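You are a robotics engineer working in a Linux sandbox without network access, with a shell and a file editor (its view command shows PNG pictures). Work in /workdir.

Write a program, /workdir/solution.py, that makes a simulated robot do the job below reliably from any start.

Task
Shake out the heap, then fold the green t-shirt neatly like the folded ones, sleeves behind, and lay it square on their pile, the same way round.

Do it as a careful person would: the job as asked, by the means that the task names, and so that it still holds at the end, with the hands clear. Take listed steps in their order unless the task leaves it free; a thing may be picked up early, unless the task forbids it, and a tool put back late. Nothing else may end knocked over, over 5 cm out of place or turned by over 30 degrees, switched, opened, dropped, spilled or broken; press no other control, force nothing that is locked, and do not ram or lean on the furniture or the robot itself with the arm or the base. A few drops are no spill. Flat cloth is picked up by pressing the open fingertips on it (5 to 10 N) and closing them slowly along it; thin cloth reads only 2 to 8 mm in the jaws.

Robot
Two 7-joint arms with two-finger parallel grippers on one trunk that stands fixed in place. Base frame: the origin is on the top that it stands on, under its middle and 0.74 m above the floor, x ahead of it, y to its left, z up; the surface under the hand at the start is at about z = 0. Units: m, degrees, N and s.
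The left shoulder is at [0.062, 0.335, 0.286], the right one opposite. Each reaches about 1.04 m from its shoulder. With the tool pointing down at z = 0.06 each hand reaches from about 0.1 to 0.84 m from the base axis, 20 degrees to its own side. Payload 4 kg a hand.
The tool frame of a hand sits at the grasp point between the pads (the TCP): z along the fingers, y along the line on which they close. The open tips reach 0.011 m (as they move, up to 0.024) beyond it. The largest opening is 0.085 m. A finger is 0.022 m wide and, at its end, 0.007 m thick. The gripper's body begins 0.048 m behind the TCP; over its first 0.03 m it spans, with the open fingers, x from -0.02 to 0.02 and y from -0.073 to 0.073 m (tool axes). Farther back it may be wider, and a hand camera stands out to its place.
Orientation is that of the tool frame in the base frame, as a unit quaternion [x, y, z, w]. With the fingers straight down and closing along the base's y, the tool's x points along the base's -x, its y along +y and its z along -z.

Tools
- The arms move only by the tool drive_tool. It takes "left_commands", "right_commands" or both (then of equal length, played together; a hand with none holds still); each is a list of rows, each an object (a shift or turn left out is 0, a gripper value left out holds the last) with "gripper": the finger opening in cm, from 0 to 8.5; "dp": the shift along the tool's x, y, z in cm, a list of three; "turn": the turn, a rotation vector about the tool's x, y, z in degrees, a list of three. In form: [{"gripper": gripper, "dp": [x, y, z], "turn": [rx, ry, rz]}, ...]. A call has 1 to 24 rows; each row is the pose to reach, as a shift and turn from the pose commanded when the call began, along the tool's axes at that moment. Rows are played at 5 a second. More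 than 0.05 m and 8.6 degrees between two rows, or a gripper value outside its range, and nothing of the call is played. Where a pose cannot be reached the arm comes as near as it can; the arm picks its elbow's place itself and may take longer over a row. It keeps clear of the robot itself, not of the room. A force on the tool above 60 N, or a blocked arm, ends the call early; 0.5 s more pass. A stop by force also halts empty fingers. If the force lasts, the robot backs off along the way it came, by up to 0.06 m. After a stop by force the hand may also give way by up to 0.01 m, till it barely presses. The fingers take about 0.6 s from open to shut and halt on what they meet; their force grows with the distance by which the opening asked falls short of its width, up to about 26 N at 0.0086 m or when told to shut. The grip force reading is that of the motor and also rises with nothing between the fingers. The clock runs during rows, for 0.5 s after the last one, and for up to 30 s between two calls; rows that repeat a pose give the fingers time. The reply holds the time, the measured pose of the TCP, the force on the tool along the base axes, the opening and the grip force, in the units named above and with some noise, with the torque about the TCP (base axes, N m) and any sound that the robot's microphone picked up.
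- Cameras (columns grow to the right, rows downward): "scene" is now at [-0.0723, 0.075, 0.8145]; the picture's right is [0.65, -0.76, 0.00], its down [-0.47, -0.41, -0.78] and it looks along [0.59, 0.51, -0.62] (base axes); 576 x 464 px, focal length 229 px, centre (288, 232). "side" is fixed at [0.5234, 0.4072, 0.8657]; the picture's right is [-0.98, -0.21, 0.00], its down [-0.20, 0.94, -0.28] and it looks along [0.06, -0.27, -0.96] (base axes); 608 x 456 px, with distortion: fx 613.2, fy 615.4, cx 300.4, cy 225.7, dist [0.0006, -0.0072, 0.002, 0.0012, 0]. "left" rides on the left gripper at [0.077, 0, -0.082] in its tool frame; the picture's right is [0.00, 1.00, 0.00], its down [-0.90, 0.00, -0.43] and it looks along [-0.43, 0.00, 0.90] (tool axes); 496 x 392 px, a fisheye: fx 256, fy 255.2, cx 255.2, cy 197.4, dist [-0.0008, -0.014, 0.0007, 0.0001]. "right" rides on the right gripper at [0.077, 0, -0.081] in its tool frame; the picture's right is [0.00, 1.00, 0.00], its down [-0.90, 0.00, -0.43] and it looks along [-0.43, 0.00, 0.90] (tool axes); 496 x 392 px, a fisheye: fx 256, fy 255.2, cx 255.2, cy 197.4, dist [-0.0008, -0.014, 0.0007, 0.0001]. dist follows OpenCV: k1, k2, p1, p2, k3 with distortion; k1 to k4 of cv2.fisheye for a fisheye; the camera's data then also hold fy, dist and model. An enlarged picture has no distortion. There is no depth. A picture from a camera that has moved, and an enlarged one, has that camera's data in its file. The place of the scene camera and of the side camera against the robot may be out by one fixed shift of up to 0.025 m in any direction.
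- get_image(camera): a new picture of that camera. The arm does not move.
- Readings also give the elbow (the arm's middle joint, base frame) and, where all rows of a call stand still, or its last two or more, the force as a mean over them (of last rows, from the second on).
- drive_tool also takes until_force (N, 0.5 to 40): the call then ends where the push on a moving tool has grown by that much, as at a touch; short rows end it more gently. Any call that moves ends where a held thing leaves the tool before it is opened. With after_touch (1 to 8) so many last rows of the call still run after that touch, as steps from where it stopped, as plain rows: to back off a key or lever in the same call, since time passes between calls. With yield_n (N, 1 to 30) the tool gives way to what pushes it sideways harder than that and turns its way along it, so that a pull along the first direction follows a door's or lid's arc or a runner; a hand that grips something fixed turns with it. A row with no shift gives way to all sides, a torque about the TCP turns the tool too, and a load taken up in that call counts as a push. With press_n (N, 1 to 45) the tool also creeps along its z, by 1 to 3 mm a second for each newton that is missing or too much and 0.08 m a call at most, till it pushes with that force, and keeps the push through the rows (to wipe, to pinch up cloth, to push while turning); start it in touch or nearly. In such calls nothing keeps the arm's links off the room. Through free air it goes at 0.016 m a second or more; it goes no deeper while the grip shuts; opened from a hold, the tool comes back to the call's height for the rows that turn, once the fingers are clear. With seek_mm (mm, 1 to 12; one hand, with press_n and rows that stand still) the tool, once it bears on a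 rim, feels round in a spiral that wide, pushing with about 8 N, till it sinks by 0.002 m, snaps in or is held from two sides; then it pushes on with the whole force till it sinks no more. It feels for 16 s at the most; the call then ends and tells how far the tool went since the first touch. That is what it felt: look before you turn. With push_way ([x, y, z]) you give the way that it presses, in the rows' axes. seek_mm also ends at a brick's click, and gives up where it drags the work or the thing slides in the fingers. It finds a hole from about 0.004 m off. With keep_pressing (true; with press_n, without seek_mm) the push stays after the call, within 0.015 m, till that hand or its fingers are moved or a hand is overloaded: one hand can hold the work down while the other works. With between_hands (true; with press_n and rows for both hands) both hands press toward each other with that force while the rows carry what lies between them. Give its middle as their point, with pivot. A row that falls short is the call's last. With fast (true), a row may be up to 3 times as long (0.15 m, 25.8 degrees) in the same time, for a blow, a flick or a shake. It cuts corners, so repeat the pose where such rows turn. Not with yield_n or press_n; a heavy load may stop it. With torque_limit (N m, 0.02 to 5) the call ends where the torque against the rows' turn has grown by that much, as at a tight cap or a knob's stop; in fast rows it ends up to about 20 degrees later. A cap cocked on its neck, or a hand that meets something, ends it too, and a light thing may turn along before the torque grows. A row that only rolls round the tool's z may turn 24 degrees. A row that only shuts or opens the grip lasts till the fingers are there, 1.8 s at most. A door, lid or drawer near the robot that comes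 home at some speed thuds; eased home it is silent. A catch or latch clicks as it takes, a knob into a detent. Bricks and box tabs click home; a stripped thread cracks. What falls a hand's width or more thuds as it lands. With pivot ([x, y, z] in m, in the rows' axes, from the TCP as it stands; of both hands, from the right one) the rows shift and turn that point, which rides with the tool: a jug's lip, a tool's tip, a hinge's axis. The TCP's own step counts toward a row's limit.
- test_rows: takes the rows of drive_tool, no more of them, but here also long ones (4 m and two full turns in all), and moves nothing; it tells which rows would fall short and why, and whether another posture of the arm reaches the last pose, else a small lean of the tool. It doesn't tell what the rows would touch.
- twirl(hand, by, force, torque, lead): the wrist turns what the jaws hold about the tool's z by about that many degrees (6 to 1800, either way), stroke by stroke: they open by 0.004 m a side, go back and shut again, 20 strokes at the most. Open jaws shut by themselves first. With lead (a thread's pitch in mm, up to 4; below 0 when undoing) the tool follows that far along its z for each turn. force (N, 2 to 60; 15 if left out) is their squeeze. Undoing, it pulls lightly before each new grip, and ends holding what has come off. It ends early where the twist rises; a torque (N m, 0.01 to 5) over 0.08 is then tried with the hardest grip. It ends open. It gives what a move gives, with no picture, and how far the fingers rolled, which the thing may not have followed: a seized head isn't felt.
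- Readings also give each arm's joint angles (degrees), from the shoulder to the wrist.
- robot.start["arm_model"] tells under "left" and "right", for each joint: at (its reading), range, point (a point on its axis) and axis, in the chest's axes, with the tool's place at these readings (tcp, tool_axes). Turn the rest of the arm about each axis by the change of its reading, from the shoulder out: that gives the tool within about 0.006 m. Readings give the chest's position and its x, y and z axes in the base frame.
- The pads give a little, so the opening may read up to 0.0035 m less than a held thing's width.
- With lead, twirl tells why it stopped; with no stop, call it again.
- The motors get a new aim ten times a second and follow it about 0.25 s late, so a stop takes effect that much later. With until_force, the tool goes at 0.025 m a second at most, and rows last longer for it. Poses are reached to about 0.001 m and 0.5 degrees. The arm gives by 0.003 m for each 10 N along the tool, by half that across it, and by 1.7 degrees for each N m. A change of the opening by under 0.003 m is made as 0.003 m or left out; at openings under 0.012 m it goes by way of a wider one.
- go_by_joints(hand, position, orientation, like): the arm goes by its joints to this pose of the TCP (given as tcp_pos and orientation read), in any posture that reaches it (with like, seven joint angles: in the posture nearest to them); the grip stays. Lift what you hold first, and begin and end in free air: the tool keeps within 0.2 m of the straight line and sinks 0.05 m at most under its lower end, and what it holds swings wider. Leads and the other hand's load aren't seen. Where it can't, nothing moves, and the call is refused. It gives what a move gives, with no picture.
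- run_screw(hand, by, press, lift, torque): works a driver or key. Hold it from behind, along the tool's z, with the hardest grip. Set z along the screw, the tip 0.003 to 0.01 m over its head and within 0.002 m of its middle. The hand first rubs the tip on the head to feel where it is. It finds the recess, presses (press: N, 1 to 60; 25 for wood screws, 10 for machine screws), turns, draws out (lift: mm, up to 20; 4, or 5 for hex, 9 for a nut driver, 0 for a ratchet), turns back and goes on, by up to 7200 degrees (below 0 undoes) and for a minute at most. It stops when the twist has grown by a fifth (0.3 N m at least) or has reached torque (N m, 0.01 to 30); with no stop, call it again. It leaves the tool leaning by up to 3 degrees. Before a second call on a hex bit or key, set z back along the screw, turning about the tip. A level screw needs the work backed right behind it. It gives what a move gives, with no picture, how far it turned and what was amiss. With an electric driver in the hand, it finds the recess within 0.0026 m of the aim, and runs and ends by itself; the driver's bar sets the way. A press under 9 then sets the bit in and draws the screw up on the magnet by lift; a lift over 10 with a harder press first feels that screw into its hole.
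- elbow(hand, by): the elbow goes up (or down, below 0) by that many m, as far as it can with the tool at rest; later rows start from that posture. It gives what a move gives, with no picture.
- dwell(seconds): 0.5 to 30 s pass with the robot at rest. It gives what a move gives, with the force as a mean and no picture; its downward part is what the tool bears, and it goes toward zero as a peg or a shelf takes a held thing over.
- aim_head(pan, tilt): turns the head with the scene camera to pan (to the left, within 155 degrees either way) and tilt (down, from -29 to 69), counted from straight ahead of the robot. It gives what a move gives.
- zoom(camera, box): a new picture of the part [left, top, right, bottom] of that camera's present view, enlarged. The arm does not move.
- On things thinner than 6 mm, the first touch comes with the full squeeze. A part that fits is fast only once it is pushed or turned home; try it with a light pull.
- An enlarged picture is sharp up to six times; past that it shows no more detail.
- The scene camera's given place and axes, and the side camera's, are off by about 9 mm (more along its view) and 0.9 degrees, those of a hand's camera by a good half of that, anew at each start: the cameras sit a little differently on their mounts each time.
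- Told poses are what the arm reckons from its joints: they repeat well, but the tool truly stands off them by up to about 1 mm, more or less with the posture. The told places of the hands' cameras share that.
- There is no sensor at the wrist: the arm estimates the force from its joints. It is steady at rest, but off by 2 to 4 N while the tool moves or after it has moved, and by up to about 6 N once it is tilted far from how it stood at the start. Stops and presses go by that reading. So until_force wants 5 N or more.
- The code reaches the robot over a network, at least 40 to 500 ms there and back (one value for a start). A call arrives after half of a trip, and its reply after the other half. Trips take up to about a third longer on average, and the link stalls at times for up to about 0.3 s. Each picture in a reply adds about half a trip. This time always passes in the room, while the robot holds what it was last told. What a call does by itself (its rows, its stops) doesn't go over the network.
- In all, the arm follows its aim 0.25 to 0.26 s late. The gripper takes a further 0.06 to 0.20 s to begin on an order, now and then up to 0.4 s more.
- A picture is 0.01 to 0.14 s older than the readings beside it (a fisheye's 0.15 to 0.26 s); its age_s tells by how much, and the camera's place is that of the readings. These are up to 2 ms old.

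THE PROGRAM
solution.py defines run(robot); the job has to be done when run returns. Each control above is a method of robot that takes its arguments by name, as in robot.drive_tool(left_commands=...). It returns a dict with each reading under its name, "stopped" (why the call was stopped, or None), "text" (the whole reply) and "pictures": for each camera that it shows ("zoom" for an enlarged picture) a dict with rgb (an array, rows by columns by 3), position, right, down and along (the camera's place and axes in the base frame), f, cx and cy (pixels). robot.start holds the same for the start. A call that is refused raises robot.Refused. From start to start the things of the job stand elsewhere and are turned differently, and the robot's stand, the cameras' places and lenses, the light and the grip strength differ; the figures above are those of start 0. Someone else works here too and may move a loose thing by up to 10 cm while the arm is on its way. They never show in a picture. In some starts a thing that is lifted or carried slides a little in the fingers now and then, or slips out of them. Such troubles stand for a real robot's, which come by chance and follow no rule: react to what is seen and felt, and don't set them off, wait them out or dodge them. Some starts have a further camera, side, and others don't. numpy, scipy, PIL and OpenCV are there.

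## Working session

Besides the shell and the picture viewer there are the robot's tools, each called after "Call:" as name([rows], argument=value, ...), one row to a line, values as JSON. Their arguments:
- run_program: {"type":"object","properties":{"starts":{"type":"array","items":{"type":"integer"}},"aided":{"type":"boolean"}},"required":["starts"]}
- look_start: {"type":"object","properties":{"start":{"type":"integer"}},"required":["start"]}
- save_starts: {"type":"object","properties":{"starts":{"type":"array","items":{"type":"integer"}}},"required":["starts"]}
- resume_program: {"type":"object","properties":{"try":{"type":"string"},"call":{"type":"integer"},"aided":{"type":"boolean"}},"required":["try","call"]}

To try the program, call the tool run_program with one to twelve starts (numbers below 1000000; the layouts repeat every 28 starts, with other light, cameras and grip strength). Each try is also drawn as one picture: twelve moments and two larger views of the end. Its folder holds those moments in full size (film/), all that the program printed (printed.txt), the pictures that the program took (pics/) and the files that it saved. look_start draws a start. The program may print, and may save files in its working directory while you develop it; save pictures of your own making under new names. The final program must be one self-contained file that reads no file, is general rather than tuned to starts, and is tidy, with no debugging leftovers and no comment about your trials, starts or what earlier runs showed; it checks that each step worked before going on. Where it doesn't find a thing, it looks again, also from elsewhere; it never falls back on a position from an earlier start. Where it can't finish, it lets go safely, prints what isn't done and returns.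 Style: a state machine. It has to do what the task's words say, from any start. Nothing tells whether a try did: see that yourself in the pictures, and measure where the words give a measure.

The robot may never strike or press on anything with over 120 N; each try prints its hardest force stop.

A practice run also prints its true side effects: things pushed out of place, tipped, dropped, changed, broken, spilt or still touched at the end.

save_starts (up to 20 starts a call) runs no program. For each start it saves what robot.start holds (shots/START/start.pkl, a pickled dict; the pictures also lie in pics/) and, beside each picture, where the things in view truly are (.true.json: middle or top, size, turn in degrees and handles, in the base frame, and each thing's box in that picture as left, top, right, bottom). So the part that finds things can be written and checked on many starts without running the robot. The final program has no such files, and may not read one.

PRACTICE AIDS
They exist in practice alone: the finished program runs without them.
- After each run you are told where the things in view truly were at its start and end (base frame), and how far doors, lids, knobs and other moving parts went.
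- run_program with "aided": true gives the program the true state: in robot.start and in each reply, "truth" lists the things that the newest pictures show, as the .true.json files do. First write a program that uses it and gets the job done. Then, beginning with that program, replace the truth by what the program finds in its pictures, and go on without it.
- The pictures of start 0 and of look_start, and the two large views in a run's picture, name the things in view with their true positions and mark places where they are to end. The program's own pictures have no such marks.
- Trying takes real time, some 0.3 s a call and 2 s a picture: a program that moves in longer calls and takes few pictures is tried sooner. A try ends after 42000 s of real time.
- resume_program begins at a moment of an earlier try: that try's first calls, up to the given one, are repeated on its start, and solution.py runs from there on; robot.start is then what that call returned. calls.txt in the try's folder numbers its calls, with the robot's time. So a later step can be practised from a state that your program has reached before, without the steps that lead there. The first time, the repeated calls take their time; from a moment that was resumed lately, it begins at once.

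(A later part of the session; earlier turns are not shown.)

```bash
cd /workdir && cat src/g_dbg.py dev/build.py dev/dry3.py dev/fake.py dev/data.py dev/zs.py; ls dev old runs view | head -300 | tr '\n' ' '
```

```text
from f_job import *  #CUT
FLAT = mirrored([(0.161, 0), (0.161, 0.26), (0.205, 0.243), (0.247, 0.322), (0.132, 0.39), (0.064, 0.424), (0.052, 0.438), (0.03, 0.43), (0, 0.427)][::-1])
MODE = 'full'
class variants:
    def __init__(s, job):
        s.job, s.robot = job, job.rig.robot; s.fake = type(s.robot).__name__ == 'Fake3'
        m = re.search(r'(\d+)$', os.getcwd()); s.start = int(m.group(1)) if m else 0
        s.rng = np.random.default_rng(s.start); s.lays = 0
        s.spread_sweep, s.side_sweep, s.hem_widen = 0.015, 0.012, 0.003
        s.pack_deep, s.pack_widen, s.pack_drag, s.pack_height, s.pack_sweep = 0.034, 0.004, 0.05, 0.012, 0.0
    def expect(s, poly, up=None, flip=False, open=False):
        if s.fake: s.robot.expect(poly, up, flip, open)
    def tray(s, goal):
        if s.fake: s.robot.move_tray(goal)
    def next_lay(s): s.lays += 1
    def again(s): return False
    def cut(s, name, state):
        j = s.job
        if MODE == 'survey' and name == 'survey' and state == j.inspect:
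            j.inspect(); j.where0 = j.where
            t = j.tray; j.tray_home = t
            up = t.up + (-45 if t.origin[1] > 0.35 else -35 if t.origin[1] > 0 else 0)
            goal = Frame(t.origin + ([-0.0, 0] if t.origin[1] < 0.35 else 0.0), up)
            return None
        return state
"""python3 dev/build.py [clean] [NAME=value ...]: joins src/ into solution.py"""
import sys, glob, re
clean = 'clean' in sys.argv; out = []
for f in sorted(glob.glob('/workdir/src/?_*.py')):
    if clean and 'dbg' in f: continue
    L = [l for l in open(f).read().split('\n') if not l.endswith('#CUT') and not (clean and l.endswith('#DBG'))]
    out.append('\n'.join(L).strip('\n'))
text = '\n\n\n'.join(out) + '\n'
for a in sys.argv[1:]:
    if '=' in a: k, v = a.split('='); text, n = re.subn(rf'(?m)^{k} = .*$', f'{k} = {v!r}', text); assert n == 1
open(sys.argv[-1] if sys.argv[-1].endswith('.py') and len(sys.argv) > 1 else '/workdir/solution.py', 'w').write(text); compile(text, 'solution', 'exec'); print(text.count('\n'), 'lines')
"""Kinematic dry run of a built program on a layout, with drawn pictures."""
import sys; sys.path.insert(0,'/workdir/dev')
import os, time, pickle, glob, json, traceback, importlib.util, numpy as np, cv2
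from fake import Fake
spec = importlib.util.spec_from_file_location('S', '/tmp/sol.py'); S = importlib.util.module_from_spec(spec); spec.loader.exec_module(S)
globals().update({k: v for k, v in vars(S).items() if not k.startswith('__')})
LAY = pickle.load(open('/workdir/dev/layouts.pkl', 'rb'))
class Fake3(Fake):
    def __init__(s, i):
        super().__init__(i % 28); s.i = i; L = LAY[i % 28]; s.st['stopped'] = None
        th = {t['name']: t for t in s.st['truth']}; c, up = L['tray'][1], L['tray'][2]
        if 'folded yellow t-shirt' in th: up = th['folded yellow t-shirt']['yaw'] + 90; c = th['folded yellow t-shirt']['centre'][:2]
        elif abs(wrap(up + 90)) > 90: up += 180
        s.pile = s.home = Frame(c, up); s.table = L['table']; s.trays = []
        g = th.get('green t-shirt', {'own_corners': [[*L['green'], 0]] * 2 + [[*(L['green'] + d), 0] for d in ([0.1, 0], [-0.1, 0])]})
        A, B = np.array(g['own_corners'])[2:, :2]; d = np.linalg.norm(A - B)
        s.cloth = Frame(A, angle_of(B - A)).world(mirrored([(0, -0.02), (0.08, d / 2), (0, d + 0.02)]))
        s.mount = {}
        for h in ('left', 'right'):
            v = View(s.start['pictures'][h]); T = Rot.from_quat(s.start[h + '_orientation']).as_matrix()
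            s.mount[h] = (T.T @ (v.at - s.start[h + '_tcp_pos']), T.T @ v.axes, v.pic)
        s.err = np.array([0.003, -0.004, 0.004, 0.005, -0.006, 0.004]); s.trace = []; s.face_up = True; s.open = False
        S.collar_mark = lambda view, neck: 2.2 if s.face_up else 0.9
    def expect(s, poly, up, flip, open):
        s.cloth = poly; s.trace.append(poly)
        if up is not None: s.face_up = not up
        if flip: s.face_up = not s.face_up
    def move_tray(s, goal):
        if np.linalg.norm(s.cloth.mean(0) - s.pile.origin) < 0.08: s.cloth = goal.world(s.pile.local(s.cloth))
        s.pile = Frame(goal.origin, goal.up); s.trays.append(s.pile)
    def go_by_joints(s, hand, position, orientation, like):
        json.dumps([position, orientation, like]); s.st['clock'] = round(s.st['clock'] + 4, 1)
        if abs(like[6]) > 170: print('!!! J7', hand, like)
        w = np.array(position) - 0.309 * Rot.from_quat(orientation).apply([0, 0, 1]) - [0.06, 0.33 if hand == 'left' else -0.33, 0.286]
        if not 0.245 < np.linalg.norm(w) < 0.733: print('!!! REACH joints', hand, position)
        return super().go_by_joints(hand, position, orientation, like)
    def cam(s, camera):
        if camera == 'scene': return View(s.start['pictures']['scene'])
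        o, ax, pic = s.mount[camera]; T = Rot.from_quat(s.st[camera + '_orientation']).as_matrix(); r, d, a = (T @ ax).T
        return View({**pic, 'position': s.st[camera + '_tcp_pos'] + T @ o, 'right': r, 'down': d, 'along': a})
    def paint(s, pic, shape):
        pic = {**pic, 'rgb': np.zeros((*shape, 3), np.uint8) + np.uint8([140, 95, 60])}; true = View(pic, s.err)
        uv = np.stack(np.meshgrid(np.arange(shape[1]), np.arange(shape[0])), -1); on = np.linalg.norm(s.cloth.mean(0) - s.pile.origin) < 0.08
        G = Grid((-0.4, -1.1), (1.2, 1.1), 0.001); d = true.rays(uv) @ true.axes.T
        for poly, h, col in ((s.table, 0, (220, 170, 90)), (s.pile.world(rectangle(TRAY_SIZE)), 0.012, (90, 55, 40)), (s.pile.world(PILE_LINE), 0.04, (215, 170, 55)), (s.cloth, 0.004 + 0.056 * on, (80, 135, 90))) if 1 else ():
            xy = true.at[:2] + d[..., :2] * (h - true.at[2]) / np.minimum(d[..., 2:], -1e-6)
            m = np.zeros((2201, 1601), np.uint8); cv2.fillPoly(m, [np.rint((poly - [-0.4, -1.1]) * 16000).astype(np.int32)], 1, shift=4)
            c = np.clip(np.rint((xy - [-0.4, -1.1]) * 1000), 0, [1600, 2200]).astype(int); pic['rgb'][m[c[..., 1], c[..., 0]] > 0] = col
        return pic
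    def get_image(s, camera):
        v = s.cam(camera); return {'text': '', 'pictures': {camera: s.paint(v.pic, v.rgb.shape[:2])}}
    def zoom(s, camera, box):
        v = s.cam(camera); l, t, rr, b = box; assert rr > l + 5 and b > t + 5, box
        rays = v.rays(np.array([[(l + rr) / 2, (t + b) / 2], [l, (t + b) / 2], [rr, (t + b) / 2]])) @ v.axes.T
        a = rays[0]; r = np.cross(v.axes[:, 1], a); r /= np.linalg.norm(r); d = np.cross(a, r)
        return {'text': '', 'pictures': {'zoom': s.paint({'position': v.at, 'right': r, 'down': d, 'along': a, 'f': 248 / np.tan(np.arccos(rays[1] @ rays[2]) / 2), 'cx': 248, 'cy': 248}, (496, 496))}}
def draw(f):
    im = np.full((270, 270, 3), 255, np.uint8)
    px = lambda p: np.rint(np.stack([135 - (np.atleast_2d(p)[:, 1] - 0.1) * 190, 230 - np.atleast_2d(p)[:, 0] * 190], -1)).astype(np.int32)
    cv2.fillPoly(im, [px(f.table)], (150, 210, 240)); cv2.fillPoly(im, [px(f.home.world(rectangle(TRAY_SIZE)))], (40, 60, 110))
    for q in ((0, 0), (0.06, 0.33), (0.06, -0.33)): cv2.circle(im, tuple(map(int, px(q)[0])), 9, (0, 0, 0), -1)
    for k, p in enumerate(f.trace): cv2.polylines(im, [px(p)], True, [(255, 0, 0), (0, 150, 0), (0, 0, 255), (200, 0, 200)][k % 4])
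    for t in f.trays[:1]: cv2.polylines(im, [px(t.world(rectangle(TRAY_SIZE)))], True, (0, 0, 0), 2)
    cv2.putText(im, str(f.i), (5, 25), 0, 0.7, (0, 0, 0), 2); return im
if __name__ == '__main__':
    for i in map(int, sys.argv[2:]):
        os.makedirs(f'/tmp/dry/{i}', exist_ok=True); os.chdir(f'/tmp/dry/{i}'); os.system('rm -f debug.txt log.jsonl')
        f = Fake3(i); t = time.time(); print('== start', i, flush=True)
        try: S.run(f)
        except Exception: traceback.print_exc()
        print('cpu %.1f' % (time.time() - t), flush=True); os.system(f"grep -E '{sys.argv[1]}' debug.txt | cut -c1-150"); cv2.imwrite('plan.png', draw(f))
"""A kinematic stand-in for the robot, to catch program errors and reach problems before a slow try."""
import sys; sys.path.insert(0, '/workdir/dev')
import pickle, json, glob, copy, numpy as np
from scipy.spatial.transform import Rotation as Rot
class Fake:
    class Refused(Exception): pass
    def __init__(s, i):
        s.start = pickle.load(open(f'/workdir/shots/{i}/start.pkl', 'rb')); th = {}
        for f in glob.glob(f'/workdir/shots/{i}/pics/*.true.json'):
            for t in json.load(open(f))['things']: th[t['name']] = t
        s.start['truth'] = list(th.values()); s.st = {k: v for k, v in s.start.items() if k not in ('pictures', 'arm_model')}; s.st['text'] = ''
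    def go_by_joints(s, hand, position, orientation, like):
        s.st[hand + '_tcp_pos'] = position; s.st[hand + '_orientation'] = orientation; return dict(s.st)
    def aim_head(s, **k): return dict(s.st)
    def dwell(s, **k): return dict(s.st)
    def get_image(s, camera): return {'text': '', 'pictures': s.start['pictures'], 'truth': s.st['truth']}
    def zoom(s, camera, box):
        assert box[2] > box[0] + 5 and box[3] > box[1] + 5, box
        return {'text': '', 'pictures': {'zoom': s.start['pictures']['scene']}, 'truth': s.st['truth']}
    def drive_tool(s, left_commands=None, right_commands=None, fast=False, **k):
        json.dumps([left_commands, right_commands, k])
        for h, rows in (('left', left_commands), ('right', right_commands)):
            if not rows: continue
            assert len(rows) <= 24
            P, R = np.array(s.st[h + '_tcp_pos']), Rot.from_quat(s.st[h + '_orientation']); p0, r0 = P, R
            for row in rows:
                p, r = P + R.apply(np.array(row['dp']) / 100), R * Rot.from_rotvec(row['turn'], degrees=True)
                m = 3 if fast else 1
                if np.linalg.norm(p - p0) > 0.05 * m or np.degrees((r0.inv() * r).magnitude()) > 8.6 * m: raise s.Refused('row too long')
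                w = p - 0.309 * r.apply([0, 0, 1]) - [0.06, 0.33 if h == 'left' else -0.33, 0.286]
                if not 0.245 < np.linalg.norm(w) < 0.733 or np.hypot(*w[:2]) < 0.12: print('!!! REACH', h, p.round(3), np.linalg.norm(w), np.hypot(*w[:2]))
                p0, r0 = p, r
                if 'gripper' in row: assert 0 <= row['gripper'] <= 8.5; s.st[h + '_grip_width'] = max(row['gripper'] / 100, 0.004)
            s.st[h + '_tcp_pos'] = p.round(4).tolist(); s.st[h + '_orientation'] = r.as_quat().tolist()
        s.st['clock'] = round(s.st['clock'] + 0.2 * len(left_commands or right_commands) + 0.7, 1)
        return dict(s.st)

import cv2, os
from cloth import *
class Fake2(Fake):
    def __init__(s, i):
        super().__init__(i); s.i = i; L = pickle.load(open('/workdir/dev/layouts.pkl', 'rb'))[i]
        th = {t['name']: t for t in s.st['truth']}; c, up = L['tray'][1], L['tray'][2]
        if 'folded yellow t-shirt' in th: up = th['folded yellow t-shirt']['yaw'] + 90; c = th['folded yellow t-shirt']['centre'][:2]
        elif abs(wrap(up + 90)) > 90: up += 180
        s.pile = Frame(c, up); s.table = L['table']
        for n in ('folded yellow t-shirt', 'laundry tray'): th[n] = {'name': n, 'centre': [*c, 0.03], 'yaw': up - 90}
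        g = th.setdefault('green t-shirt', {'name': 'green t-shirt', 'centre': [*L['green'], 0], 'own_corners': [[*L['green'], 0]] * 2 + [[*(L['green'] + d), 0] for d in ([0.1, 0], [-0.1, 0])]})
        s.g = g; s.st['truth'] = s.start['truth'] = list(th.values())
        A, B = np.array(g['own_corners'])[2:, :2]; d = np.linalg.norm(A - B)
        s.cloth = Frame(A, angle_of(B - A)).world(mirrored([(0, -0.02), (0.08, d / 2), (0, d + 0.02)]))
        s.mount = {}
        for h in ('left', 'right'):
            v = View(s.start['pictures'][h]); T = Rot.from_quat(s.start[h + '_orientation']).as_matrix()
            s.mount[h] = (T.T @ (v.at - s.start[h + '_tcp_pos']), T.T @ v.axes, v.pic)
        s.err = np.array([0.003, -0.004, 0.004, 0.005, -0.006, 0.004]); s.trace = []
    def expect(s, poly, hem, up):
        s.cloth = poly; s.g['centre'] = [*poly.mean(0), 0]
        if hem is not None:
            a, b = hem[1] - hem[0], poly.mean(0) - hem[0]; face_up = s.i % 2 if up is None else up
            if (a[0] * b[1] - a[1] * b[0] > 0) != bool(face_up): hem = hem[::-1]
            s.g['own_corners'] = [[*p, 0] for p in (*hem, *hem)]
        s.trace.append(poly)
    def test_rows(s, **k): return {'text': ''}
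    def zoom(s, camera, box):
        o, ax, pic = s.mount[camera]; T = Rot.from_quat(s.st[camera + '_orientation']).as_matrix(); r, d, a = (T @ ax).T
        v = View({**pic, 'position': s.st[camera + '_tcp_pos'] + T @ o, 'right': r, 'down': d, 'along': a})
        l, t, rr, b = box; rays = v.rays(np.array([[(l + rr) / 2, (t + b) / 2], [l, (t + b) / 2], [rr, (t + b) / 2]])) @ v.axes.T
        a = rays[0]; r = np.cross(d, a); r /= np.linalg.norm(r); d = np.cross(a, r)
        z = {'position': v.at, 'right': r, 'down': d, 'along': a, 'f': 248 / np.tan(np.arccos(rays[1] @ rays[2]) / 2), 'cx': 248, 'cy': 248, 'rgb': np.zeros((496, 496, 3), np.uint8) + np.uint8([140, 95, 60])}
        true = View(z, s.err)
        on = np.linalg.norm(s.cloth.mean(0) - s.pile.origin) < 0.08
        for poly, h, col in ((s.table[1:-1], 0, (220, 170, 90)), (rectangle(s.pile.origin, TRAY_SIZE, s.pile.up), 0.014, (90, 55, 40)), (s.pile.world(np.vstack([PILE_LINE])), 0.04, (215, 170, 55)), (s.cloth, 0.004 + 0.056 * on, (80, 135, 90))):
            uv = true.pixels(np.column_stack([poly, np.full(len(poly), h)]))
            if np.abs(uv).max() < 5000: cv2.fillPoly(z['rgb'], [np.rint(uv * 16).astype(np.int32)], col, cv2.LINE_AA, 4)
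        return {'text': '', 'pictures': {'zoom': z}, 'truth': s.st['truth']}
def draw(f, path=None):
    im = np.full((260, 260, 3), 255, np.uint8)
    px = lambda p: np.rint(np.stack([130 - (np.atleast_2d(p)[:, 1] - 0.1) * 180, 220 - np.atleast_2d(p)[:, 0] * 180], -1)).astype(np.int32)
    cv2.fillPoly(im, [px(f.table)], (150, 210, 240)); cv2.fillPoly(im, [px(rectangle(f.pile.origin, TRAY_SIZE, f.pile.up))], (40, 60, 110))
    for q in ((0, 0), (0.06, 0.33), (0.06, -0.33)): cv2.circle(im, tuple(px(q)[0]), 9, (0, 0, 0), -1)
    for k, p in enumerate(f.trace): cv2.polylines(im, [px(p)], True, [(255, 0, 0), (0, 150, 0), (0, 0, 255), (200, 0, 200)][k % 4])
    cv2.putText(im, str(f.i), (5, 25), 0, 0.7, (0, 0, 0), 2); return im
import sys; sys.path.insert(0,'/workdir/dev')
import json, glob, os, re, numpy as np, cv2
from vis import *
from geo import loadpic
def calls(run): return [json.loads(l) for l in open(run+'/log.jsonl')]
def files(run):
    """call number -> picture file"""
    L=[d for d in calls(run) if d['name'] in ('zoom','get_image')]
    fs=[f for f in sorted(glob.glob(run+'/pics/*.png')) if not os.path.basename(f).startswith('000')]
    assert len(fs)==len(L),(len(fs),len(L))
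    return {d['n']:f for d,f in zip(L,fs)}
def truth(run,n):
    out={}
    for d in calls(run)[:n]:
        t=d['rep'].get('truth'); t=t.get('things') if isinstance(t,dict) else t
        out.update({x['name']:x for x in t or []})
    return out
def looks(run):
    F=files(run)
    return [(tag,int(n),F[int(n)]) for tag,n in re.findall(r'^LOOK (.*?) call (\d+)',open(run+'/debug.txt').read(),re.M)]
def rect(view, c, deg, half, res, z):
    n=int(2*half/res); u=(np.arange(n)-n/2)*res
    X,Y=np.meshgrid(u,-u)
    xy=np.asarray(c)[:2]+turned(np.dstack([X,Y]),deg-90)
    uv=view.pixels(np.dstack([xy,np.full(X.shape,z)])).astype(np.float32)
    return cv2.remap(view.rgb,uv[...,0],uv[...,1],cv2.INTER_CUBIC)
def marks(im,half,res,step=0.05):
    im=im.copy(); n=im.shape[0]
    for a in np.arange(-0.3,0.31,step):
        for b in np.arange(-0.3,0.31,step):
            cv2.circle(im,(int(round(n/2+a/res)),int(round(n/2+b/res))),1 if abs(a)>1e-6 and abs(b)>1e-6 else 2,(255,0,0),-1)
    return im
def sheet(ims,cols,out):
    ims=list(ims)
    while len(ims)%cols: ims.append(ims[0]*0)
    cv2.imwrite(out,np.vstack([np.hstack(ims[k:k+cols]) for k in range(0,len(ims),cols)])[:,:,::-1])
def tile(f,W,label,crop=True):
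    im=cv2.imread(f)[:,:,::-1].copy()
    if crop:
        b=blobs(green_mask(im))
        if b:
            ys,xs=np.nonzero(b[0]); h=int(max(np.ptp(xs),np.ptp(ys))*0.5*1.12+22); cx,cy=(xs.min()+xs.max())//2,(ys.min()+ys.max())//2
            im=cv2.copyMakeBorder(im,400,400,400,400,cv2.BORDER_CONSTANT)[400+cy-h:400+cy+h,400+cx-h:400+cx+h]
    k=W/max(im.shape[:2]); im=cv2.resize(im,None,fx=k,fy=k,interpolation=cv2.INTER_AREA if k<1 else cv2.INTER_CUBIC)[:W,:W]
    im=cv2.copyMakeBorder(im,0,W-im.shape[0],0,W-im.shape[1],cv2.BORDER_CONSTANT)
    cv2.putText(im,label,(3,14),0,0.5,(0,0,255),2); return im
from data import *
# usage: zs.py out run cols width starts... : the last LOOK pictures of each start, tagged
out,run,cols,W=sys.argv[1],sys.argv[2],int(sys.argv[3]),int(sys.argv[4]); ims=[]
for s in sys.argv[5:]:
    row=[tile(f,W,f'{s} #{n} {tag}') for tag,n,f in looks(f'runs/{run}_start{s}')[1:][-cols:]]
    ims+=row+[np.zeros((W,W,3),np.uint8)]*(cols-len(row))
sheet(ims,cols,out)
dev: __pycache__ build.py cloth.py data.py dry.py dry3.py exp3.py exp4.py fake.py geo.py jh.py job.py kin.py layouts.pkl lib0.py m.py mont.py mot.py mot_old.py o1.py o2.py o3.py o4.py o5.py o6.py plan.py sol_exp3.py summ.py t1.py t2.py t3.py vis.py why.py zs.py  old: cloth.py exp4.py job.py mot.py plan.py vis.py  runs: 003_start6 004_start6 005_start6 005_start7 005_start8 005_start9 006_start0 006_start14 006_start16 006_start2 006_start22 006_start24 006_start25 006_start27 006_start6 006_start7 006_start8 006_start9 007_start6 008_start7 009_start7 011_start0 011_start1 011_start11 011_start14 011_start19 011_start2 011_start24 011_start27 011_start6 011_start7 011_start8 011_start9  view: a.jpg a.png b.jpg c.jpg c6.png c7.png c8.png c9.png dry.png dry1.png m_left0.jpg m_left1.jpg m_right0.jpg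 m_right1.jpg m_scene0.jpg m_scene1.jpg o.jpg 
```

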